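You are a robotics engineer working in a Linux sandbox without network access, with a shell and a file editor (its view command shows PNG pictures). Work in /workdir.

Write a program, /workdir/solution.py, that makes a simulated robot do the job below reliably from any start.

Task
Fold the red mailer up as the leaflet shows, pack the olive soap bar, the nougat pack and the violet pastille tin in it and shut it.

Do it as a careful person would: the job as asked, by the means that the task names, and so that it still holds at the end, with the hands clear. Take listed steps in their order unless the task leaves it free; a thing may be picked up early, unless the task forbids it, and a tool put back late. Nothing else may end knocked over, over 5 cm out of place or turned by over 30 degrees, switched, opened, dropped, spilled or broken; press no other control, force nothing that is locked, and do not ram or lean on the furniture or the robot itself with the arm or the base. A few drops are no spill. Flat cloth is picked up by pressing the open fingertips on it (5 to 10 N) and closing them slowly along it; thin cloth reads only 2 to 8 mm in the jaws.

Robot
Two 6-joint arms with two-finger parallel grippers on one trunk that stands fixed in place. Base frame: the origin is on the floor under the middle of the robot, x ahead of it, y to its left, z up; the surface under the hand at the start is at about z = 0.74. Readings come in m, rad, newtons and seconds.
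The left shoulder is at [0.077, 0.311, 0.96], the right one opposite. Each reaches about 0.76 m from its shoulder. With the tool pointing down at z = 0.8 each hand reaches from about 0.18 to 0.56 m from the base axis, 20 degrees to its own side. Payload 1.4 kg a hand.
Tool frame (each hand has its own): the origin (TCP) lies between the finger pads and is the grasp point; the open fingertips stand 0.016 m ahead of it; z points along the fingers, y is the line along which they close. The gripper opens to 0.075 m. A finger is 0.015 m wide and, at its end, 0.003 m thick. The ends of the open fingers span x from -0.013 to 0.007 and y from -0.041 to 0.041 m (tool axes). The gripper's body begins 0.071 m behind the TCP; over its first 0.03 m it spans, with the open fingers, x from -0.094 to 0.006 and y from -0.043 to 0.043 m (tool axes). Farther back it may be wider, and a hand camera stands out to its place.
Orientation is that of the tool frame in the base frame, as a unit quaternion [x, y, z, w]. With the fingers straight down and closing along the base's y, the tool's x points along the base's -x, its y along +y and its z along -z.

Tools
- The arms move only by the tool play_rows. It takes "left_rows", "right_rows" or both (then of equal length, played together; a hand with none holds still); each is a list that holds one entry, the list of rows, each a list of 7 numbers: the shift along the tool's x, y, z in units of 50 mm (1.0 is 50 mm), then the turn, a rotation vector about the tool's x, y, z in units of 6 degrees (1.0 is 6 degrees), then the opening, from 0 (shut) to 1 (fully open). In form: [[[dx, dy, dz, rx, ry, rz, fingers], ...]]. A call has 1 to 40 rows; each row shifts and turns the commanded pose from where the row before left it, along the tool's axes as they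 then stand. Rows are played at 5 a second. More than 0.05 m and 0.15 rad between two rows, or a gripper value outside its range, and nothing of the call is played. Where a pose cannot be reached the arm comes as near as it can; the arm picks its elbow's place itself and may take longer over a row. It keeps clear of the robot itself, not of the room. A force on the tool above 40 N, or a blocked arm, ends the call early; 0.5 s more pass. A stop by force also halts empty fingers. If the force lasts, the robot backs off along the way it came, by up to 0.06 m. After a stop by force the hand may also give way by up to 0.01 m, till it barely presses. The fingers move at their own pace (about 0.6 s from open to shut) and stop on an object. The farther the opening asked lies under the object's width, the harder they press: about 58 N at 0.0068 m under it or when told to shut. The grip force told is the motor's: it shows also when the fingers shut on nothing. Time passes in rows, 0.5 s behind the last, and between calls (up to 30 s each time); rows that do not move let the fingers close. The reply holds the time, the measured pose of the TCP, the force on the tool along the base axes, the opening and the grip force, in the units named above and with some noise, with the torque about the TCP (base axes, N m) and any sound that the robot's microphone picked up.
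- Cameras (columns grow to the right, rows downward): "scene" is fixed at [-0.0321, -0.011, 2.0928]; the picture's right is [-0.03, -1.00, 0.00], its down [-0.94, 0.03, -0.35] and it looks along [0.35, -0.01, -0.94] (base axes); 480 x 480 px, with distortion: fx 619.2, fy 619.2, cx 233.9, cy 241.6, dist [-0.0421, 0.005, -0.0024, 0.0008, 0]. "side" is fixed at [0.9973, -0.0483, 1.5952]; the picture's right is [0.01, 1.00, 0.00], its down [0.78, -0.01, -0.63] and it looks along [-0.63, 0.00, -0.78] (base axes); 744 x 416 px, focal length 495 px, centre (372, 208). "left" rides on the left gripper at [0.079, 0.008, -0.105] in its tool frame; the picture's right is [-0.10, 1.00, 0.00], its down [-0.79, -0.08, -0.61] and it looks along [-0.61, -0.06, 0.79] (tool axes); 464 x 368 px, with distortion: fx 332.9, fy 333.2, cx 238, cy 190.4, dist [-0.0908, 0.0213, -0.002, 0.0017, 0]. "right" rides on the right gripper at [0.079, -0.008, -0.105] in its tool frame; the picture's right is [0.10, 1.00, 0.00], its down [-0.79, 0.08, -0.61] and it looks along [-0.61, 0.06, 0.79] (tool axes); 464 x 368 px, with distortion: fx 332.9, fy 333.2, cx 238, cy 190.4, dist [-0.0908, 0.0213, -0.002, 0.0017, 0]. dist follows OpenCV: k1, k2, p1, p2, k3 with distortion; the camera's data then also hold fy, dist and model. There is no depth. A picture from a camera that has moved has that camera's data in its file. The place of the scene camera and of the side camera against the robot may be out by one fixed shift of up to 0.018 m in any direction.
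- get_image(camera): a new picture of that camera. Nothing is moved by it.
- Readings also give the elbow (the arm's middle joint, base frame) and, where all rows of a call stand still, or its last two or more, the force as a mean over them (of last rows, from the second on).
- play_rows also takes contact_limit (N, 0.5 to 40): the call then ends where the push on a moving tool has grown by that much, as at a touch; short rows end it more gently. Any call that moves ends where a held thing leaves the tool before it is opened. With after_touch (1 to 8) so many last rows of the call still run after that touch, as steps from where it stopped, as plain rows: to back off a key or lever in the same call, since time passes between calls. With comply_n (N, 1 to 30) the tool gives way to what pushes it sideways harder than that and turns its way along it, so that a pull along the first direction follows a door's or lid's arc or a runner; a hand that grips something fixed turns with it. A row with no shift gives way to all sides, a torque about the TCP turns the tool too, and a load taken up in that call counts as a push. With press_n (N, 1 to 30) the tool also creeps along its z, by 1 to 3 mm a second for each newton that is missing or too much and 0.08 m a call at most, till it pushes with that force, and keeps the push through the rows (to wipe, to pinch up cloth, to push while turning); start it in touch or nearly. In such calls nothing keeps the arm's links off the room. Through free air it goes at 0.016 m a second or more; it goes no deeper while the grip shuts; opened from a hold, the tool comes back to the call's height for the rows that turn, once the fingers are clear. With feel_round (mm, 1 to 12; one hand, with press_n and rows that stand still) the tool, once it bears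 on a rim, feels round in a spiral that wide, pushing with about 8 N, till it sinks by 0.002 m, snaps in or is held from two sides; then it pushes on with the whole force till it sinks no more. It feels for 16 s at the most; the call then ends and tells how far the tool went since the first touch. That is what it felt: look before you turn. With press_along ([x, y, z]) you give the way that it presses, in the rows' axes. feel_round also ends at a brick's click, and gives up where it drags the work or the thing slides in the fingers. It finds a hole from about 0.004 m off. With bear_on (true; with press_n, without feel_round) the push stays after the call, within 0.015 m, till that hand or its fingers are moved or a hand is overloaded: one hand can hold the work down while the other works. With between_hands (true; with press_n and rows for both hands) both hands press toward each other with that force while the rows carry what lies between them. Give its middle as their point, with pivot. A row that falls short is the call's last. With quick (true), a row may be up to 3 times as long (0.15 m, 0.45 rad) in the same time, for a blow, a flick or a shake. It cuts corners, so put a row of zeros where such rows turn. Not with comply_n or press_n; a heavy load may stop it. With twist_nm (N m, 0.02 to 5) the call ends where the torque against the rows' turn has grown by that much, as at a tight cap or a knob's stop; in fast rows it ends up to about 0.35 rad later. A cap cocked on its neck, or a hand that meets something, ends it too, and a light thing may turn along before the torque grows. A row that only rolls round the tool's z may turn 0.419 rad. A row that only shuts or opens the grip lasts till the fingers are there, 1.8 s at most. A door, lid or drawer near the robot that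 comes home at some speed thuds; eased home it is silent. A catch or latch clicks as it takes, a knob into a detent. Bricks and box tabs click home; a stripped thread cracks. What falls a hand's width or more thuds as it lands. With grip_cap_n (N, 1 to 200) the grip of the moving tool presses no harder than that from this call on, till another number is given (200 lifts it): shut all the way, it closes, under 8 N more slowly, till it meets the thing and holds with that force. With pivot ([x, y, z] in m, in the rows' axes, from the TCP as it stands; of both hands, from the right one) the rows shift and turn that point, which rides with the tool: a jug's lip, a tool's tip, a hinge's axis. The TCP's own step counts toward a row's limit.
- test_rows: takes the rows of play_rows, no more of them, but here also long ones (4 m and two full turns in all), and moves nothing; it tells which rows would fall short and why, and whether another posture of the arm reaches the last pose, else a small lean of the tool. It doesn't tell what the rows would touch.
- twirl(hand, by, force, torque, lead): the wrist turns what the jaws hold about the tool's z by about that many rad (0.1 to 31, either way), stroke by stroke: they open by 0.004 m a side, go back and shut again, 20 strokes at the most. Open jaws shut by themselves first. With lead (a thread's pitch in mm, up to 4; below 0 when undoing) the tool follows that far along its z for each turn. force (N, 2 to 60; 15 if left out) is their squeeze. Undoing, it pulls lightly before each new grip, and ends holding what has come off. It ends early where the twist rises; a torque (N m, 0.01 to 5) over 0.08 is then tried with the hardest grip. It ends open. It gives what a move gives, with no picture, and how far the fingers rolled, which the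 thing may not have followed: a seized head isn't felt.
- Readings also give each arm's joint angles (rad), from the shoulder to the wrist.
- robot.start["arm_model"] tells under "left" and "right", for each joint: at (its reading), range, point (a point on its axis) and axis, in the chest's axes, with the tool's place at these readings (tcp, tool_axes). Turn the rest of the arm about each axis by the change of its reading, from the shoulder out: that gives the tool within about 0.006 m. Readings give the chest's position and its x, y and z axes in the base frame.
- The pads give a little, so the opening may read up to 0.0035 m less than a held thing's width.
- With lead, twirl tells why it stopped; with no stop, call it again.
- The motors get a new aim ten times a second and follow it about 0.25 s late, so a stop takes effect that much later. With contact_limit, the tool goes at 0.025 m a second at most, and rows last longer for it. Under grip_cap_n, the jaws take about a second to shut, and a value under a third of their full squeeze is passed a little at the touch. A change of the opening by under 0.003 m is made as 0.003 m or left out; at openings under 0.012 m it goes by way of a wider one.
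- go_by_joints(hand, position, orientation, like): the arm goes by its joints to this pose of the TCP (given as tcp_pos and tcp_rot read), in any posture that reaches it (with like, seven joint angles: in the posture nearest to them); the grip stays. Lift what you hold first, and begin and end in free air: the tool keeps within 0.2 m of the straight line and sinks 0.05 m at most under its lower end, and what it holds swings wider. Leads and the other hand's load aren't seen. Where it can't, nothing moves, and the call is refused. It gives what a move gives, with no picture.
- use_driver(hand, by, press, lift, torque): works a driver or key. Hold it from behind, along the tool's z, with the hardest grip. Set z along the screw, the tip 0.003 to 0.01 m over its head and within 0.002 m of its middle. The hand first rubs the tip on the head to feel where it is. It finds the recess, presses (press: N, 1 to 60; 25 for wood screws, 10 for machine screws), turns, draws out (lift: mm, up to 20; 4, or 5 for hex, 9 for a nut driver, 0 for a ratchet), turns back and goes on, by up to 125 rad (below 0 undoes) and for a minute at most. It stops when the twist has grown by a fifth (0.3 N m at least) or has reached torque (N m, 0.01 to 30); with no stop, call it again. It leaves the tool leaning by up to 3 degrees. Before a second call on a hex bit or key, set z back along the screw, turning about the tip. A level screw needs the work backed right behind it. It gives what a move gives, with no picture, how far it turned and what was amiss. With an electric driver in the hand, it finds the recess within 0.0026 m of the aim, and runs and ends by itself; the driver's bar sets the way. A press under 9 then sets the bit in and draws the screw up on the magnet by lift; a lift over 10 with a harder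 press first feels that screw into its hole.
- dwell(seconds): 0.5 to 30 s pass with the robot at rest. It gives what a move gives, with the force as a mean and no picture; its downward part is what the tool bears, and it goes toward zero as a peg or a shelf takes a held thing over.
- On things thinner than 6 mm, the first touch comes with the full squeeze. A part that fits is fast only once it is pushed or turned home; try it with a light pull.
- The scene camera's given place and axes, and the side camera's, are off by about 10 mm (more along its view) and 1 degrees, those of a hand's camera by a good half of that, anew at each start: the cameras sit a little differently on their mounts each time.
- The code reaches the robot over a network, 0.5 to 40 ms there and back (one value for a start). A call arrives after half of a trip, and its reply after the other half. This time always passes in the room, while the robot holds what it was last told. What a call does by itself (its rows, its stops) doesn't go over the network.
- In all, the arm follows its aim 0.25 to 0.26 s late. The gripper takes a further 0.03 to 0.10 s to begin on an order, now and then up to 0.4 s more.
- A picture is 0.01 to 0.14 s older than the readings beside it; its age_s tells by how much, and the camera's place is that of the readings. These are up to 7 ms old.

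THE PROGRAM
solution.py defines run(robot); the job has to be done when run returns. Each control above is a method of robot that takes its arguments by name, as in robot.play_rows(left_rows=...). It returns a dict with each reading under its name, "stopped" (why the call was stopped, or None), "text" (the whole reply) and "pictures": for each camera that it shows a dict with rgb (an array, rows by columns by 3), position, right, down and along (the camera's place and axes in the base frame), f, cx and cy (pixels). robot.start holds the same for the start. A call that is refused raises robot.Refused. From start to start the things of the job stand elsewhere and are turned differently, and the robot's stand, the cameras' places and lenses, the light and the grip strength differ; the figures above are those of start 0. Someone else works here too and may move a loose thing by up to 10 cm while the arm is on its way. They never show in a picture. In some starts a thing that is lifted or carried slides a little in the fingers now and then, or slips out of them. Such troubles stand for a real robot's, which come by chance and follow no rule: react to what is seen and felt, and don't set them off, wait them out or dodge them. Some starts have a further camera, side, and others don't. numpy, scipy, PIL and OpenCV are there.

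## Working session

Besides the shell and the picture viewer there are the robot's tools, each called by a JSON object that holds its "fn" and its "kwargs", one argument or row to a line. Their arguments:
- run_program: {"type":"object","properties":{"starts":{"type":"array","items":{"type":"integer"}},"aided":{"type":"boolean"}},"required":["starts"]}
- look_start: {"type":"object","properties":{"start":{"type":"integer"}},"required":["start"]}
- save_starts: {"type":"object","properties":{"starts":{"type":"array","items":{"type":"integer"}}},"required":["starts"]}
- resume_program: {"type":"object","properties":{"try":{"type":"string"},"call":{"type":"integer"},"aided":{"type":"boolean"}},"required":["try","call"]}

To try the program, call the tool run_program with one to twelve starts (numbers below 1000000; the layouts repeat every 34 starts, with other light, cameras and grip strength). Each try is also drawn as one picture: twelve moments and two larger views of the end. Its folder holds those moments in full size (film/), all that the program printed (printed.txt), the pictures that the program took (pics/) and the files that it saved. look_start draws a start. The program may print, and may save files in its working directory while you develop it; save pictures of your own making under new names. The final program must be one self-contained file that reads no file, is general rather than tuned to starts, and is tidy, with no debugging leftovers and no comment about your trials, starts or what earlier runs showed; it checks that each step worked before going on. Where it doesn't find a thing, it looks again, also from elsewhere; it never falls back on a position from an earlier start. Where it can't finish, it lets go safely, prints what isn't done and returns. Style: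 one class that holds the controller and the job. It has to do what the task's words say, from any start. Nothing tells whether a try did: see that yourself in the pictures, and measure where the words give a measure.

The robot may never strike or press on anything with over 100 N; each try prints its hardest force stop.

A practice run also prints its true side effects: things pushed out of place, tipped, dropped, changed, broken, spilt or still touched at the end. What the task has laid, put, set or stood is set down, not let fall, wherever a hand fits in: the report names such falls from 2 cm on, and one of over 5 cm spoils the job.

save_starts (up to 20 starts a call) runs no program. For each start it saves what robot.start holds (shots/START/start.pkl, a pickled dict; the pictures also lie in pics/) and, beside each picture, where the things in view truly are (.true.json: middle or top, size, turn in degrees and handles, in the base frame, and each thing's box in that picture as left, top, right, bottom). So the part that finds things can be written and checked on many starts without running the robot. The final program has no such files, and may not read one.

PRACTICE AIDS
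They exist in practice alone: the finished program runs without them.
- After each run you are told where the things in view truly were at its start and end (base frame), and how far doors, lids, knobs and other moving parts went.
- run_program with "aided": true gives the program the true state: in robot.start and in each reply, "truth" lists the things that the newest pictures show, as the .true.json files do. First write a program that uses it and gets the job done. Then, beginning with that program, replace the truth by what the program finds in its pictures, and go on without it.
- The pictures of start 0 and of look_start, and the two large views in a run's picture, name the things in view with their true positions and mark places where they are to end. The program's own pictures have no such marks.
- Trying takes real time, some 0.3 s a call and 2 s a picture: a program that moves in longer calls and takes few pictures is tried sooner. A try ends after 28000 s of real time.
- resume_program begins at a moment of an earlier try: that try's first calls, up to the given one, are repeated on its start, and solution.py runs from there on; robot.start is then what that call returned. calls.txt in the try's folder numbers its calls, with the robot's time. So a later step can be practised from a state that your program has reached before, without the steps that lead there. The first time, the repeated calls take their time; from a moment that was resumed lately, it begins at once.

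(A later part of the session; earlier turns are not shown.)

```bash
cd /workdir; ls; ls src dev | head -150; wc -l src/*
```

```text
__pycache__
dev
pics
runs
shots
solution.py
src
start0
tmp
dev:
base.py
data.py
e1.py
e2.py
e3.py
e4.py
fake.py
harness.py
kin.py
l2
lg
mk.py
mk.sh
mont.py
reach.py
x1.py
x10.py
x11.py
x12.py
x13.py
x14.py
x15.py
x16.py
x17.py
x18.py
x19.py
x2.py
x20.py
x21.py
x22.py
x23.py
x24.py
x25.py
x3.py
x4.py
x5.py
x6.py
x7.py
x8.py
x9.py
y1.py

src:
00_head.py
10_arm.py
15_hand.py
17_route.py
20_see.py
25_table.py
30_cal.py
40_fold.py
50_steps.py
  140 src/00_head.py
  195 src/10_arm.py
   21 src/15_hand.py
   93 src/17_route.py
  209 src/20_see.py
  105 src/25_table.py
  134 src/30_cal.py
  179 src/40_fold.py
  272 src/50_steps.py
 1348 total
```

```bash
cd /workdir; cat src/00_head.py src/10_arm.py
```

```text
"""Folds the red mailer as its leaflet shows, packs the three goods into it and shuts it.

Places on the mailer are given in its own frame: a runs from the middle of the floor toward the lid, b to the left,
z up from the table. Angles are in degrees unless they are joint angles.
"""
import itertools
import re

import cv2
import numpy as np
from scipy.ndimage import distance_transform_edt, map_coordinates, median_filter, minimum_filter
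from scipy.optimize import least_squares, minimize
from scipy.spatial import ConvexHull
from scipy.spatial.transform import Rotation

TABLE = 0.74
CARD = 0.003
SIDE = {'left': 1.0, 'right': -1.0}
OTHER = {'left': 'right', 'right': 'left'}

# The arm: joint ranges, link masses (kg), the motors' stiffness (N m per rad), and how far each joint gives under load
# unseen by its motor (rad per N m).
JOINT_LOW = np.array([-2.583, -1.536, 0.035, -1.536, 0.035, -2.059])
JOINT_HIGH = np.array([3.019, 2.059, 3.054, 1.536, 3.107, 2.059])
LINK_MASS = np.array([1.2, 1.0, 0.4, 0.8])
JOINT_STIFFNESS = np.array([55.0, 78.0, 54.0, 14.0, 11.5, 11.5])
JOINT_GIVE = np.radians([0.0, 0.06, 0.1, 0.35, 0.0, 0.0])
TOOL_DOWN = np.diag([-1.0, 1.0, -1.0])
TIP = np.array([0.001, 0.0, 0.016])
WRIST_TO_TIP = np.array([0.044, 0.0, 0.1663]) + TIP
JAW = 0.075
FREE = np.zeros(3)
UP = np.array([0.0, 0.0, 1.0])

# The goods: width and length, and their colours against the table's (log of red/green, green/blue and green).
GOODS = {
    'soap bar': (0.046, 0.07, [(-0.28, 0.14, 0.0)]),
    'pastille tin': (0.05, 0.05, [(0.05, -0.62, -0.1), (0.1, -0.95, -0.5)]),
    'nougat pack': (0.032, 0.095, [(-0.15, -0.2, 0.4), (0.13, 0.27, 0.15)]),
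}
THICK = 0.017


def turn(axis, degrees):
    """Rotation matrix about an axis, given as 'x', 'y', 'z' or a unit vector."""
    axis = np.eye(3)['xyz'.index(axis)] if isinstance(axis, str) else np.asarray(axis, float)
    return cv2.Rodrigues(axis * np.radians(degrees))[0]


def about(axis, angles):
    """Rotation matrices about axis 0, 1 or 2, one for each of the angles (rad)."""
    i, j = (axis + 1) % 3, (axis + 2) % 3
    matrices = np.zeros((*np.shape(angles), 3, 3))
    matrices[..., axis, axis] = 1
    matrices[..., i, i] = matrices[..., j, j] = np.cos(angles)
    matrices[..., j, i] = np.sin(angles)
    matrices[..., i, j] = -matrices[..., j, i]
    return matrices


def spin(vector):
    """Rotation matrix of a rotation vector."""
    return cv2.Rodrigues(np.asarray(vector, float))[0]


def spin_of(matrix):
    """Rotation vector of a rotation matrix."""
    return Rotation.from_matrix(matrix).as_rotvec()


def wrap(degrees, period=360.0):
    return (degrees + period / 2) % period - period / 2


def cutting_pattern():
    """Each panel's parent, the way (a, b) it points from its crease, the crease's place and its outline, in metres."""
    def whole(half):
        return half + [(a, -b) for a, b in reversed(half) if b]

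    notch = [(-106.6, 0), (-108.3, 6), (-112.6, 9.6), (-117.2, 10.5)]
    panels = {
        'floor': (None, (-1, 0), -54, whole([(-54, 93.3), (54, 93.3)])),
        'front': ('floor', (-1, 0), 54, whole(notch + [(-117.2, 90), (-54, 90)])),
        'back': ('floor', (1, 0), 54, whole([(54, 90), (117, 90)])),
        'lid': ('back', (1, 0), 117, whole([(117, 82), (221.6, 82)])),
        'flap': ('lid', (1, 0), 221.6,
                 whole([(221.6, 77.7), (259, 77.7), (270, 74.2), (277.3, 65.6), (279.5, 56.4)])),
    }
    ear = [(56.8, 90), (56.8, 136), (61, 140.1), (99.3, 140.1), (113.6, 114.8), (115.2, 90)]
    halves = {
        'front ear': ('front', 90, [(-a, b) for a, b in ear]),
        'back ear': ('back', 90, ear),
        'outer': ('floor', 93.3, [(-55.8, 93.3), (-55.8, 157.5), (55.8, 157.5), (55.8, 93.3)]),
        'top': ('{} outer', 156.3, [(-51.8, 156.3), (-51.6, 163), (51.6, 163), (51.8, 156.3)]),
        'inner': ('{} top', 163, [(-51.6, 163), (-48.5, 223.8), (48.5, 223.8), (51.6, 163)]),
        'wing': ('lid', 82, [(118.3, 82), (119.7, 90), (124.8, 101), (134, 113.2), (148, 125.8), (164.2, 136.3),
                             (197, 136.3), (216, 82)]),
    }
    for (side, sign), (name, (parent, crease, outline)) in itertools.product(SIDE.items(), halves.items()):
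        panels[f'{side} {name}'] = (parent.format(side), (0, sign), crease, [(a, sign * b) for a, b in outline])
    return {name: (parent, np.array([*way, 0.0]), crease / 1000, np.array([(a, b, 0.0) for a, b in outline]) / 1000)
            for name, (parent, way, crease, outline) in panels.items()}


PANELS = cutting_pattern()


class Hindered(Exception):
    """One attempt at a step went wrong."""


class Unfinished(Exception):
    """A step of the job could not be made to work."""


class MailerJob:
    def __init__(self, robot):
        self.robot = robot
        self.reading = robot.start
        self.offset = {hand: np.zeros(6) for hand in SIDE}
        self.base = {hand: (np.zeros(3), np.eye(3)) for hand in SIDE}
        self.sent = {hand: self.read_pose(hand) for hand in SIDE}
        self.trim = {hand: np.zeros(3) for hand in SIDE}
        self.goal = {hand: (*self.pose(hand), self.width(hand) / JAW, FREE) for hand in SIDE}
        self.clicks = 0
        self.load = None
        self.mount = {}
        for name, picture in robot.start['pictures'].items():
            place, axes = self.stated_pose(picture)
            tip, tool = self.read_pose(name) if name in SIDE else (np.zeros(3), np.eye(3))
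            self.mount[name] = (tool.T @ (place - tip), tool.T @ axes)
        self.fixed = [name for name in self.mount if name not in SIDE]
        self.box = np.zeros(3)
        self.fold = dict.fromkeys(PANELS, 0.0)
        self.rim = self.rim_points()
        self.wood = {}
        self.near, self.left, self.right, self.far = 0.0, 0.7, -0.7, np.array([(-1.0, 1.2), (1.0, 1.2)])
        self.goods = {}
        self.chance = np.random.default_rng(0)

    # ------------------------------------------------------------------ the arms' geometry

    @staticmethod
    def forward(hand, joints):
        """Fingertip, tool axes and the places of shoulder, elbow and both wrist joints at these joint angles."""
        s, joints = SIDE[hand], np.moveaxis(joints, -1, 0)
        axes = about(2, -s * joints[0])
        shoulder = np.array([0.06, 0.3 * s, 0.96]) + axes @ [0.02, 0, 0]
        axes = axes @ about(1, joints[1])
        elbow = shoulder + axes @ [0, 0, 0.264]
        axes = axes @ about(1, joints[2] - np.pi / 2)
        knuckle = elbow + axes @ [0.245, 0, 0.06]
        axes = axes @ about(1, joints[3] - np.pi / 2)
        wrist = knuckle + axes @ [0, 0, -0.074]
        axes = axes @ about(0, s * (joints[4] - np.pi / 2)) @ about(2, s * joints[5]) @ TOOL_DOWN
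        return wrist + axes @ WRIST_TO_TIP, axes, np.stack([shoulder, elbow, knuckle, wrist], axis=-2)

    @staticmethod
    def inverse(hand, tip, axes):
        """Joint angles for a pose, and what is left of the arm's stretch (m; below zero: out of reach)."""
        s = SIDE[hand]
        wrist = tip - axes @ WRIST_TO_TIP - [0.06, 0.3 * s, 0.96]
        swing = np.arctan2(wrist[1], wrist[0])
        rest = spin([0, 0, -swing]) @ axes @ TOOL_DOWN
        pitch = np.arctan2(rest[0, 2], rest[2, 2])
        lean = -np.arcsin(np.clip(rest[1, 2], -1, 1))
        roll = np.arctan2(rest[1, 0], rest[1, 1])
        out = np.hypot(wrist[0], wrist[1]) - 0.02 + 0.074 * np.sin(pitch)
        up = wrist[2] + 0.074 * np.cos(pitch)
        upper, lower, span = 0.264, np.hypot(0.245, 0.06), np.hypot(out, up)
        bend = np.arccos(np.clip((span ** 2 - upper ** 2 - lower ** 2) / (2 * upper * lower), -1, 1))
        lift = np.arctan2(out, up) - np.arctan2(lower * np.sin(bend), upper + lower * np.cos(bend))
        elbow = bend + np.arctan2(0.06, 0.245)
        joints = np.array([-s * swing, lift, elbow, pitch + np.pi - lift - elbow, np.pi / 2 + s * lean, s * roll])
        return joints, upper + lower - span

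    def sag(self, hand, joints):
        """How far the links hang beyond their motors under their own weight."""
        _, axes, chain = self.forward(hand, joints)
        centres = np.vstack([(chain[:-1] + chain[1:]) / 2, chain[3] + axes @ [0.01, 0, 0.06]])
        outward = spin([0, 0, -SIDE[hand] * joints[0]])[:, 0]
        torque = [9.81 * LINK_MASS[i:] @ ((centres[i:] - chain[i]) @ outward) for i in range(3)]
        return JOINT_GIVE * [0, *torque, 0, 0]

    def read_joints(self, hand):
        return np.delete(self.reading[f'{hand}_joint angles'], 2)

    def read_pose(self, hand):
        """The fingertip's pose as the motors tell it."""
        return self.forward(hand, self.read_joints(hand))[:2]

    def true_pose(self, hand, joints):
        """The fingertip's true pose at these angles of the motors."""
        tip, axes, _ = self.forward(hand, joints + self.offset[hand] + self.sag(hand, joints))
        shift, tilt = self.base[hand]
        return shift + tilt @ tip, tilt @ axes

    def pose(self, hand):
        return self.true_pose(hand, self.read_joints(hand))

    def motor_joints(self, hand, tip, axes):
        """The motors' angles that bring the fingertip truly to a pose, and the least room (rad) to any limit."""
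        shift, tilt = self.base[hand]
        joints, stretch = self.inverse(hand, tilt.T @ (tip - shift), tilt.T @ axes)
        joints = joints - self.offset[hand] - self.sag(hand, joints)
        elbow_room = joints[2] - np.arctan2(0.06, 0.245) - 0.2 if stretch > 0 else -0.2 + 10 * stretch
        return joints, min((joints - JOINT_LOW).min(), (JOINT_HIGH - joints).min(), elbow_room)

    # ------------------------------------------------------------------ moving

    def take(self, reply):
        if 'left_tcp_pos' in reply:
            self.reading = reply
        self.clicks += str(reply.get('heard')).count('click')
        return reply

    def force(self, hand):
        return np.array(self.reading[f'{hand}_ft_force'])

    def width(self, hand):
        return self.reading[f'{hand}_grip_width']

    def wait(self, seconds):
        self.take(self.robot.dwell(seconds=seconds))

    def command(self, hand, tip, axes, force):
        """The pose to ask of the soft motors so that the fingertip truly comes to this one and pushes with a force."""
        joints = self.motor_joints(hand, tip + self.trim[hand], axes)[0]
        if np.any(force):
            tip = self.forward(hand, joints)[0]
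            torque = np.array([(self.forward(hand, joints + 1e-5 * unit)[0] - tip) @ force for unit in np.eye(6)]) / 1e-5
            joints = joints + torque * (1 / JOINT_STIFFNESS + JOINT_GIVE)
        return self.forward(hand, np.clip(joints, JOINT_LOW + 0.005, JOINT_HIGH - 0.005))[:2]

    def rows(self, paths):
        """For paths of equal length: each hand's rows, the pose that each row asks for, and the pose that it serves."""
        rows, asked, served = {hand: [] for hand in paths}, {hand: [self.sent[hand]] for hand in paths}, []
        for index, poses in enumerate(zip(*paths.values())):
            steps = []
            for hand, (tip, axes, opening, force) in zip(paths, poses):
                (was_tip, was_axes), (tip, axes) = asked[hand][-1], self.command(hand, tip, axes, force)
                centre = was_tip - was_axes @ TIP
                steps.append((hand, was_axes, centre, was_axes.T @ (tip - axes @ TIP - centre),
                              spin_of(was_axes.T @ axes), float(np.clip(opening, 0, 1))))
            parts = 1 + int(max(max(np.linalg.norm(step[3]) / 0.048, np.linalg.norm(step[4]) / 0.145) for step in steps))
            served += [index] * parts
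            for (hand, axes, centre, shift, rotation, opening), part in itertools.product(steps, range(parts)):
                rows[hand].append([*(spin(-rotation * part / parts) @ shift / parts / 0.05).tolist(),
                                   *(np.degrees(rotation) / parts / 6).tolist(), opening])
                turned = axes @ spin(rotation * (part + 1) / parts)
                asked[hand].append((centre + axes @ shift * (part + 1) / parts + turned @ TIP, turned))
        return rows, asked, served

    def play(self, paths, lives=4, **options):
        """Plays a list of poses (tip, axes, opening, force) for each hand, one a row.

        It goes on after a row that falls short, and where only card has slid from the jaws."""
        length = max(map(len, paths.values()))
        paths = {hand: [(*pose, FREE)[:4] for pose in path + path[-1:] * (length - len(path))]
                 for hand, path in paths.items()}
        rows, asked, served = self.rows(paths)
        for first in range(0, len(served), 40):
            reply = self.take(self.robot.play_rows(**{f'{hand}_rows': [rows[hand][first:first + 40]] for hand in rows},
                                                   **options))
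            early = reply['stopped'] or ''.join(re.findall(r'out of reach.*', reply['text']))
            row = re.search(r'row (\d+)', early)
            done = min(first + (int(row[1]) if row else 40), len(served))
            for hand in paths:
                self.sent[hand], self.goal[hand] = asked[hand][done], paths[hand][served[done - 1]]
            if not early:
                continue
            rest = {hand: path[served[done - 1] + 1:] for hand, path in paths.items()}
            if reply['stopped']:
                self.sent = {hand: self.read_pose(hand) for hand in SIDE}
                rest = {hand: [self.goal[hand], *rest.get(hand, [])] for hand in SIDE}
            if not lives or reply['stopped'] and (self.load or 'left the tool' not in early):
                self.sent = {hand: self.read_pose(hand) for hand in SIDE}
                self.goal = {hand: (*self.pose(hand), self.goal[hand][2], FREE) for hand in SIDE}
                raise Hindered(early)
            if all(rest.values()):
                self.play(rest, lives - 1, **options)
            return

    def line(self, hand, way, step=0.02, swing=6.0):
        """Poses along straight lines through the way's poses; None, or a part left out, keeps what was."""
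        tip, axes, opening, force = self.goal[hand]
        path = []
        for pose in way:
            to_tip, to_axes, to_opening, to_force = (
                old if new is None else new for old, new in itertools.zip_longest((tip, axes, opening, force), pose))
            rotation = spin_of(axes.T @ to_axes)
            count = int(np.ceil(max(np.linalg.norm(to_tip - tip) / step, np.linalg.norm(to_force - force) / 4,
                                    np.degrees(np.linalg.norm(rotation)) / swing, 1) - 1e-6))
            path += [(tip + (to_tip - tip) * t, axes @ spin(rotation * t), opening + (to_opening - opening) * t,
                      force + (to_force - force) * t) for t in np.arange(1, count + 1) / count]
            tip, axes, opening, force = np.array(to_tip, float), to_axes, to_opening, np.array(to_force, float)
        return path

    def move(self, hand, *way, step=0.02, **options):
        self.play({hand: self.line(hand, way, step)}, **options)

    def shift(self, hand, by, step=0.02):
        """Eases off any force and moves the hand straight."""
        self.move(hand, (None, None, None, FREE), (self.goal[hand][0] + by,), step=step)

    def grip(self, hand, opening, **options):
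        tip, axes, _, force = self.goal[hand]
        self.play({hand: [(tip, axes, opening, force)] * 2}, **options)

    def settle(self, hand, within=0.0012):
        """In free air: trims the command till the hand has truly come to its goal."""
        for _ in range(4):
            miss = self.goal[hand][0] - self.pose(hand)[0]
            if np.linalg.norm(miss) < within:
                return
            if np.linalg.norm(miss) > 0.014:
                self.sent[hand], self.trim[hand] = self.read_pose(hand), FREE
            else:
                self.trim[hand] = np.clip(self.trim[hand] + miss, -0.012, 0.012)
            self.play({hand: [self.goal[hand]]})
        if np.linalg.norm(self.goal[hand][0] - self.pose(hand)[0]) > 0.008:
            raise Hindered(f'the {hand} hand does not get to its place')

    def catch_up(self, hand, way, most=8.0):
        """Under load: pushes harder along a way till the hand is at its goal."""
        for _ in range(3):
            lag, force = (self.goal[hand][0] - self.pose(hand)[0]) @ way, self.goal[hand][3]
            if abs(lag) < 0.003 or (force @ way) * np.sign(lag) >= most:
                break
            self.move(hand, (None, None, None, force + way * np.clip(180 * lag, -3, 3)))

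    def aim(self, yaw=0.0, pitch=0.0, roll=0.0):
        """Tool axes as lean gives them, in the mailer's frame."""
        return self.lean(yaw + self.box[2], pitch, roll)
```

```bash
cd /workdir; cat src/15_hand.py src/17_route.py src/20_see.py
```

```text
    # ------------------------------------------------------------------ the hand's shape

    @staticmethod
    def finger_points(opening):
        """Points on both fingers, in tool axes from between the tips."""
        back = np.arange(0, 0.0661, 0.003)
        wide = np.interp(back, [0, 0.03, 0.048, 0.06, 0.066], [0.015, 0.036, 0.055, 0.075, 0.098])
        thick = np.interp(back, [0, 0.025, 0.05, 0.066], [0.0025, 0.007, 0.014, 0.021])
        return np.array([(0.005 - w * i, side * (opening * JAW / 2 + t * j + 1e-6), -s)
                         for s, w, t in zip(back, wide, thick) for i in np.linspace(0, 1, 5) for j in (0, 1)
                         for side in (-1, 1)])

    @staticmethod
    def body_points():
        """Points on the gripper's body, the wrist and the camera's arm, in tool axes from between the tips."""
        block = itertools.product(np.linspace(-0.095, 0.005, 7), np.linspace(-0.043, 0.043, 6), (-0.075, -0.1, -0.117))
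        ring = [(np.cos(t), np.sin(t)) for t in np.arange(8) * np.pi / 4]
        wrist = [(-0.045 + 0.033 * c, 0.033 * s, -z) for c, s in ring for z in (0.135, 0.16, 0.185, 0.21)]
        arm = [(x, 0.02 * c, -0.135 + 0.02 * s) for c, s in ring for x in (0.0, 0.025, 0.05, 0.075, 0.1)]
        return np.array([*block, *wrist, *arm])


    # ------------------------------------------------------------------ finding a way

    def free_space(self):
        """A function that tells how far points are from the mailer, the other things, the table and the trunk."""
        cell, corner, shape = 0.008, np.array([0.0, -0.72, TABLE]), (110, 180, 44)
        points = [self.clutter()]
        for name, (axes, origin) in self.frames().items():
            rim = self.rim[name][0]
            points.append(np.linspace(rim, rim.mean(axis=0), 12).reshape(-1, 3) @ axes.T + origin)
        cells = np.round((np.vstack(points) - corner) / cell).astype(int)
        free = np.ones(shape, bool)
        free[tuple(np.clip(cells, 0, np.array(shape) - 1).T)] = False
        free[:, :, 0] = free[:21, 36:145, 10:17] = False
        distance = distance_transform_edt(free, sampling=cell).astype('f')

        def lookup(points):
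            cells = np.clip(np.round((points - corner) / cell).astype(int), 0, np.array(shape) - 1)
            return distance[cells[..., 0], cells[..., 1], cells[..., 2]] + np.minimum(points[..., 2] - TABLE, 0)

        return lookup

    def bulk(self, hand, joints):
        """Centres and radii of the balls by which the robot keeps its arms apart."""
        tip, axes, chain = self.forward(hand, joints)
        on_hand = np.array([(-0.045, 0, -0.13), (-0.045, 0, -0.09), (-0.08, 0, -0.09), (-0.01, 0, -0.09), (0.04, 0, -0.13),
                            (0.08, 0, -0.125), (-0.02, 0, -0.045), (0, 0, -0.01)])
        on_arm = np.array([(0, 1, 0, 0), (0, 0.6, 0.4, 0), (0, 0.3, 0.7, 0), (0, 0, 1, 0), (0, 0, 0, 1)])
        centres = np.concatenate([on_arm @ chain, tip[..., None, :] + on_hand @ np.swapaxes(axes, -1, -2)], axis=-2)
        return centres, np.array([40, 40, 40, 68, 68, 53, 53, 30, 30, 18, 18, 22, 16]) / 1000

    def clearance(self, hand, joints, opening, space):
        """How far the arm keeps from everything at each set of the motors' angles, limits of the joints included."""
        shift, tilt = self.base[hand]
        tip, axes, chain = self.forward(hand, joints + self.offset[hand])
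        shell = np.vstack([self.finger_points(opening)[::13], self.body_points()[::3]])
        points = (tip[..., None, :] + shell @ np.swapaxes(axes, -1, -2)) @ tilt.T + shift
        links = np.array([(0, 0.5, 0.5, 0), (0, 0.25, 0.75, 0), (0, 0, 1, 0), (0, 0, 0, 1)]) @ chain @ tilt.T + shift
        mine, radii = self.bulk(hand, joints)
        other = self.bulk(OTHER[hand], self.inverse(OTHER[hand], *self.sent[OTHER[hand]])[0])[0]
        apart = np.linalg.norm(mine[..., None, :] - other, axis=-1) - radii[:, None] - radii
        folded = np.linalg.norm(mine[..., 5:, None, :] - np.linspace(chain[..., 0, :], chain[..., 1, :], 4, axis=-2)[
            ..., None, :, :], axis=-1) - radii[5:, None] - 0.04
        room = np.minimum(joints - JOINT_LOW - [0, 0, 0.4, 0, 0, 0], JOINT_HIGH - joints).min(axis=-1)
        return np.min([space(points).min(axis=-1), space(links).min(axis=-1) - 0.04, apart.min(axis=(-1, -2)),
                       folded.min(axis=(-1, -2)), 0.015 + room / 3], axis=0)

    def route(self, hand, end, margin=0.04):
        """Poses along a smooth way through the joints to a pose, bent so that it keeps clear of everything."""
        first, last = (self.motor_joints(hand, *pose[:2])[0] for pose in (self.goal[hand], end))
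        space, opening = self.free_space(), max(self.goal[hand][2], end[2])
        t = np.linspace(0, 1, 31)[:, None]
        bows = np.sin(np.pi * t * [1, 2, 3]) / [1, 2, 3]

        def judge(bends):
            ways = first + t * (last - first) + bows @ bends
            steps = np.linalg.norm(np.gradient(ways, axis=-2) * [1, 1, 1, 0.5, 0.4, 0.2], axis=-1)
            clear = self.clearance(hand, ways, opening, space)
            return ways, (steps + 400 * (steps + 0.02) * np.maximum(1 - clear / margin, 0) ** 3).sum(axis=-1), clear

        way, cost, clear = judge(np.zeros((3, 6)))
        wanted = np.minimum(min(clear[0], clear[-1]) - 0.004 + 0.3 * np.minimum(t, 1 - t)[:, 0], 0.7 * margin)
        for spread in (0.25, 0.45, 0.7):
            if (clear >= wanted).all():
                break
            mean = np.zeros((3, 6))
            for _ in range(7):
                trials = np.vstack([mean + spread * self.chance.normal(size=(79, 3, 6)), [mean]])
                ways, costs, clears = judge(trials)
                best = np.argsort(costs)[:10]
                mean, spread = trials[best].mean(axis=0), 0.02 + trials[best].std(axis=0)
                if costs[best[0]] < cost:
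                    way, cost, clear = ways[best[0]], costs[best[0]], clears[best[0]]
        if clear.min() < min(0.008, clear[0] - 0.005, clear[-1] - 0.005):
            raise Hindered(f'the {hand} hand finds no clear way')
        poses = [self.true_pose(hand, joints) for joints in way]
        pace = np.cumsum([0] + [max(np.linalg.norm(b[0] - a[0]) / np.clip(gap, 0.02, 0.04),
                                    np.linalg.norm(spin_of(a[1].T @ b[1])) / 0.13, 1e-6)
                                for a, b, gap in zip(poses, poses[1:], clear)])
        marks = np.linspace(0, pace[-1], int(pace[-1]) + 2)[1:]
        return [(*self.true_pose(hand, joints), end[2], FREE)
                for joints in np.array([np.interp(marks, pace, column) for column in way.T]).T]

    def travel(self, hand, pose, approach=FREE):
        """Goes by a clear way to where the approach begins, and from there straight on to a pose."""
        tips = np.linspace(pose[0] - approach, pose[0], 2 + int(np.linalg.norm(approach) / 0.02))
        self.play({hand: self.route(hand, (tips[0], *pose[1:])) + [(tip, *pose[1:3]) for tip in tips]})

    def park(self, *hands):
        for hand in hands:
            place = np.array([0.25, 0.44 * SIDE[hand], 0.97])
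            if np.linalg.norm(self.goal[hand][0] - place) > 0.001:
                self.travel(hand, (place, TOOL_DOWN, self.goal[hand][2]))
    # ------------------------------------------------------------------ the mailer's model

    @staticmethod
    def rim_points():
        """For each panel, points along its outline with the way out of the panel at each."""
        rim = {}
        for name, (_, _, _, outline) in PANELS.items():
            sense = np.sign(cv2.contourArea(outline[:, :2].astype('f'), oriented=True))
            points, ways = [], []
            for a, b in zip(outline, np.roll(outline, -1, axis=0)):
                length = np.linalg.norm(b - a)
                count = max(1, int(length / 0.004) - 1)
                points += [a + (b - a) * (i + 1) / (count + 1) for i in range(count)]
                ways += [sense * np.cross(b - a, [0, 0, 1]) / length] * count
            rim[name] = (np.array(points), np.array(ways))
        return rim

    def frames(self, box=None, fold=None):
        """For each panel, the rotation and shift that take points of the flat pattern to where they are.

        The floor's own angle is its tilt about the back crease."""
        box = self.box if box is None else box
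        fold = fold or self.fold
        frames = {}
        for name, (parent, way, crease, _) in PANELS.items():
            if parent is None:
                axes, origin = turn('z', box[2]), np.array([box[0], box[1], TABLE + CARD / 2])
            else:
                axes, origin = frames[parent]
            bend = turn([way[1], -way[0], 0], fold[name])
            frames[name] = (axes @ bend, origin + axes @ (crease * (way - bend @ way)))
        return frames

    def at(self, a, b, z):
        """A place of the mailer's frame in the base frame."""
        return np.array([self.box[0], self.box[1], TABLE]) + turn('z', self.box[2]) @ [a, b, z]

    # ------------------------------------------------------------------ pictures

    @staticmethod
    def stated_pose(picture):
        u, _, v = np.linalg.svd(np.array([picture['right'], picture['down'], picture['along']]).T)
        return np.array(picture['position']), u @ v

    def view(self, name, picture):
        """A picture with its camera's true pose and its colours as log ratios, which shade hardly changes."""
        light = cv2.GaussianBlur(picture['rgb'].astype('f'), (0, 0), 0.6) + 4
        red_green, green_blue = np.log(light[..., 0] / light[..., 1]), np.log(light[..., 1] / light[..., 2])
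        wood = (red_green > 0.08) & (red_green < 0.5) & (green_blue > np.maximum(0.24, red_green - 0.03))
        colour = np.dstack([red_green, green_blue, np.log(light[..., 1])])
        if name not in self.wood or wood.mean() > 0.2:
            self.wood[name] = np.median(colour[wood], axis=0) if wood.any() else np.array([0.26, 0.41, 4.87])
        view = dict(picture, name=name, light=light, red_green=red_green, wood=wood, colour=colour - self.wood[name],
                    red=(red_green > 0.56) & (red_green - green_blue > 0.3) & (green_blue > -0.2),
                    joints={hand: self.read_joints(hand) for hand in SIDE}, width={hand: self.width(hand) for hand in SIDE})
        self.place_camera(view)
        view['hidden'] = self.robot_mask(view)
        return view

    def robot_mask(self, view):
        """Where in a view the robot may be in the way."""
        mask = np.zeros(view['red'].shape, 'u1')
        cube = np.array(list(itertools.product((-1, 1), repeat=3)))
        parts = [cube * [0.17, 0.44, 0.03] + [0, 0, 0.845]]
        for hand, joints in view['joints'].items():
            tip, axes = self.true_pose(hand, joints)
            fingers = self.finger_points(view['width'][hand] / JAW)
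            pieces = [fingers[fingers[:, 1] * side > 0] for side in (-1, 1)]
            if hand != view['name']:
                pieces += np.split(self.body_points(), [126, 158])
                chain = self.forward(hand, joints + self.offset[hand])[2]
                parts += [np.vstack([a + size * cube, b + size * cube])
                          for a, b, size in zip(chain, chain[1:], (0.045, 0.036, 0.056))]
            margin = 0.002 if hand == view['name'] else 0.007
            parts += [(tip + piece @ axes.T + margin * cube[:, None]).reshape(-1, 3) for piece in pieces]
        for points in parts:
            points = points[(points - view['place']) @ view['axes'][:, 2] > 0.03]
            if len(points) > 2:
                cv2.fillConvexPoly(mask, cv2.convexHull(np.round(self.project(view, points)).astype('i')), 1)
        return mask > 0

    def place_camera(self, view):
        name = view['name']
        tip, tool = self.true_pose(name, view['joints'][name]) if name in SIDE else (np.zeros(3), np.eye(3))
        view['place'], view['axes'] = tip + tool @ self.mount[name][0], tool @ self.mount[name][1]

    def look(self, name):
        return self.view(name, self.take(self.robot.get_image(camera=name))['pictures'][name])

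    @staticmethod
    def project(view, points, pose=None):
        """Pixels of points; those behind the camera or far to its side come out well off the picture."""
        place, axes = pose or (view['place'], view['axes'])
        seen = (points - place) @ axes
        depth = np.maximum(seen[..., 2], 0.005)
        x, y = np.clip(seen[..., 0] / depth, -5, 5), np.clip(seen[..., 1] / depth, -5, 5)
        k1, k2, p1, p2, k3 = view.get('dist', np.zeros(5))
        r2 = np.minimum(x * x + y * y, 1.5)
        radial = 1 + r2 * (k1 + r2 * (k2 + r2 * k3))
        x, y = x * radial + 2 * p1 * x * y + p2 * (r2 + 2 * x * x), y * radial + p1 * (r2 + 2 * y * y) + 2 * p2 * x * y
        return np.stack([view['f'] * x + view['cx'], view.get('fy', view['f']) * y + view['cy']], axis=-1)

    @staticmethod
    def sample(image, pixels):
        return map_coordinates(image.astype('f', copy=False), [pixels[..., 1], pixels[..., 0]], order=1)

    def from_above(self, view, image, xs, ys, height=0.0):
        """An image of the view laid out on a level plane, rows along x and columns along y."""
        x, y = np.meshgrid(xs, ys, indexing='ij')
        return self.sample(image, self.project(view, np.stack([x, y, np.full_like(x, TABLE + height)], axis=-1)))

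    def silhouette(self, view, frames):
        mask = np.zeros(view['red'].shape, 'u1')
        for name, (axes, origin) in frames.items():
            pixels = self.project(view, self.rim[name][0] @ axes.T + origin)
            cv2.fillPoly(mask, [np.round(pixels * 8).astype('i')], 1, shift=3)
            cv2.fillPoly(mask, [np.round(self.project(view, PANELS[name][3] @ axes.T + origin) * 8).astype('i')], 1,
                         shift=3)
        return mask

    def edges(self, view, frames, reach):
        """Matches the model's outline with the nearest places, within reach pixels, where red gives way to table.

        Gives each match's panel, its point in the flat pattern, the pixel found and the edge's normal there."""
        names, flat, points, out = [], [], [], []
        for index, (name, (axes, origin)) in enumerate(frames.items()):
            rim, ways = self.rim[name]
            face = rim + [0, 0, np.sign((view['place'] - origin) @ axes[:, 2]) * CARD / 2]
            names.append(np.full(len(rim), index))
            flat.append(face)
            points.append(face @ axes.T + origin)
            out.append(np.stack([ways @ axes.T, np.cross(ways, [0, 0, 1]) @ axes.T], axis=1))
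        names, flat, points, out = map(np.concatenate, (names, flat, points, out))
        pixels = self.project(view, points)
        across, along = (self.project(view, points + 0.001 * out[:, i]) - pixels for i in (0, 1))
        normal = along[:, ::-1] * [1, -1] / (np.linalg.norm(along, axis=1)[:, None] + 1e-9)
        normal *= np.sign((normal * across).sum(axis=1))[:, None]
        mask = self.silhouette(view, frames)
        keep = ((pixels > 3) & (pixels < np.array(mask.shape[::-1]) - 4)).all(axis=1)
        keep &= (self.sample(mask, pixels + 3 * normal) < 0.3) & (self.sample(mask, pixels - 3 * normal) > 0.7)
        names, flat, pixels, normal = names[keep], flat[keep], pixels[keep], normal[keep]
        steps = np.arange(-reach - 4, reach + 4.1, 0.5)
        ray = pixels[:, None] + steps[None, :, None] * normal[:, None]
        shade, red, wood = (self.sample(view[key], ray) for key in ('red_green', 'red', 'wood'))
        drop = shade[:, 6:-10] - shade[:, 10:-6]
        score = drop * (red[:, 3:-13] > 0.5) * (np.maximum(wood[:, 12:-4], wood[:, 16:]) > 0.5)
        steps = steps[8:-8]
        best = np.clip((score * (1 - 0.3 * np.abs(steps) / reach)).argmax(axis=1), 1, len(steps) - 2)
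        each = np.arange(len(best))
        low, peak, high = (drop[each, best + i] for i in (-1, 0, 1))
        distance = steps[best] + 0.5 * np.clip((low - high) / np.minimum(2 * (low - 2 * peak + high), -1e-6), -1, 1)
        good = score[each, best] > 0.15
        return names[good], flat[good], (pixels + distance[:, None] * normal)[good], normal[good]

    def misfit(self, view, frames, matches, pose=None):
        """How many pixels each matched point of the model lies from its edge."""
        names, flat, pixels, normal = matches
        axes, origin = (np.array(part)[names] for part in zip(*frames.values()))
        points = np.einsum('nij,nj->ni', axes, flat) + origin
        return ((self.project(view, points, pose) - pixels) * normal).sum(axis=1)

    def find_blank(self, views):
        """Place and heading of the flat blank from scratch, and the share of it that shows red there."""
        cell, half = 0.004, 70
        xs, ys = np.arange(-0.1, 1.1, cell), np.arange(-0.8, 0.8, cell)
        evidence = np.mean([self.from_above(view, view['red'].astype('f') - view['wood'], xs, ys, CARD)
                            for view in views], axis=0).astype('f')
        best = (-np.inf, None)
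        for heading in range(-180, 180, 4):
            shape = np.zeros((2 * half + 1,) * 2, 'u1')
            for _, _, _, outline in PANELS.values():
                corners = (outline @ turn('z', heading).T)[:, 1::-1] / cell + half
                cv2.fillPoly(shape, [np.round(corners).astype('i')], 1)
            pattern = 2 * shape.astype('f') - cv2.dilate(shape, np.ones((13, 13), 'u1'))
            _, score, _, (j, i) = cv2.minMaxLoc(cv2.matchTemplate(evidence, pattern, cv2.TM_CCORR))
            if score > best[0]:
                best = (score, np.array([xs[i + half], ys[j + half], heading]),
                        evidence[i:i + 2 * half + 1, j:j + 2 * half + 1][shape > 0].mean())
        return best[1:]

    def fit_camera(self, view, reaches, slack):
        """Moves a view's camera, by about slack (m, rad), till the model fits; gives the fit's information matrix."""
        frames = self.frames()
        start = (view['place'], view['axes'])
        slack = np.repeat(slack, 3)
        change = np.zeros(6)

        def moved(change):
            return start[0] + change[:3], spin(change[3:]) @ start[1]

        for reach in reaches:
            matches = self.edges(view, frames, reach)
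            noise = reach / 5
            change = least_squares(
                lambda x: np.r_[self.robust(self.misfit(view, frames, matches, moved(x)) / noise), x / slack],
                change, x_scale=slack).x
            view['place'], view['axes'] = moved(change)
        error = self.misfit(view, frames, matches)
        slope = np.array([self.misfit(view, frames, matches, moved(change + 1e-6 * unit)) - error
                          for unit in np.eye(6)]) / 1e-6
        close = np.abs(error) < 1
        view['matched'], view['missed'] = close.sum(), (~close).sum()
        return slope[:, close] @ slope[:, close].T / 0.7 ** 2

    @staticmethod
    def robust(error):
        """Residuals whose squares grow only slowly for outliers."""
        return np.sign(error) * np.sqrt(np.log1p(error ** 2))
```

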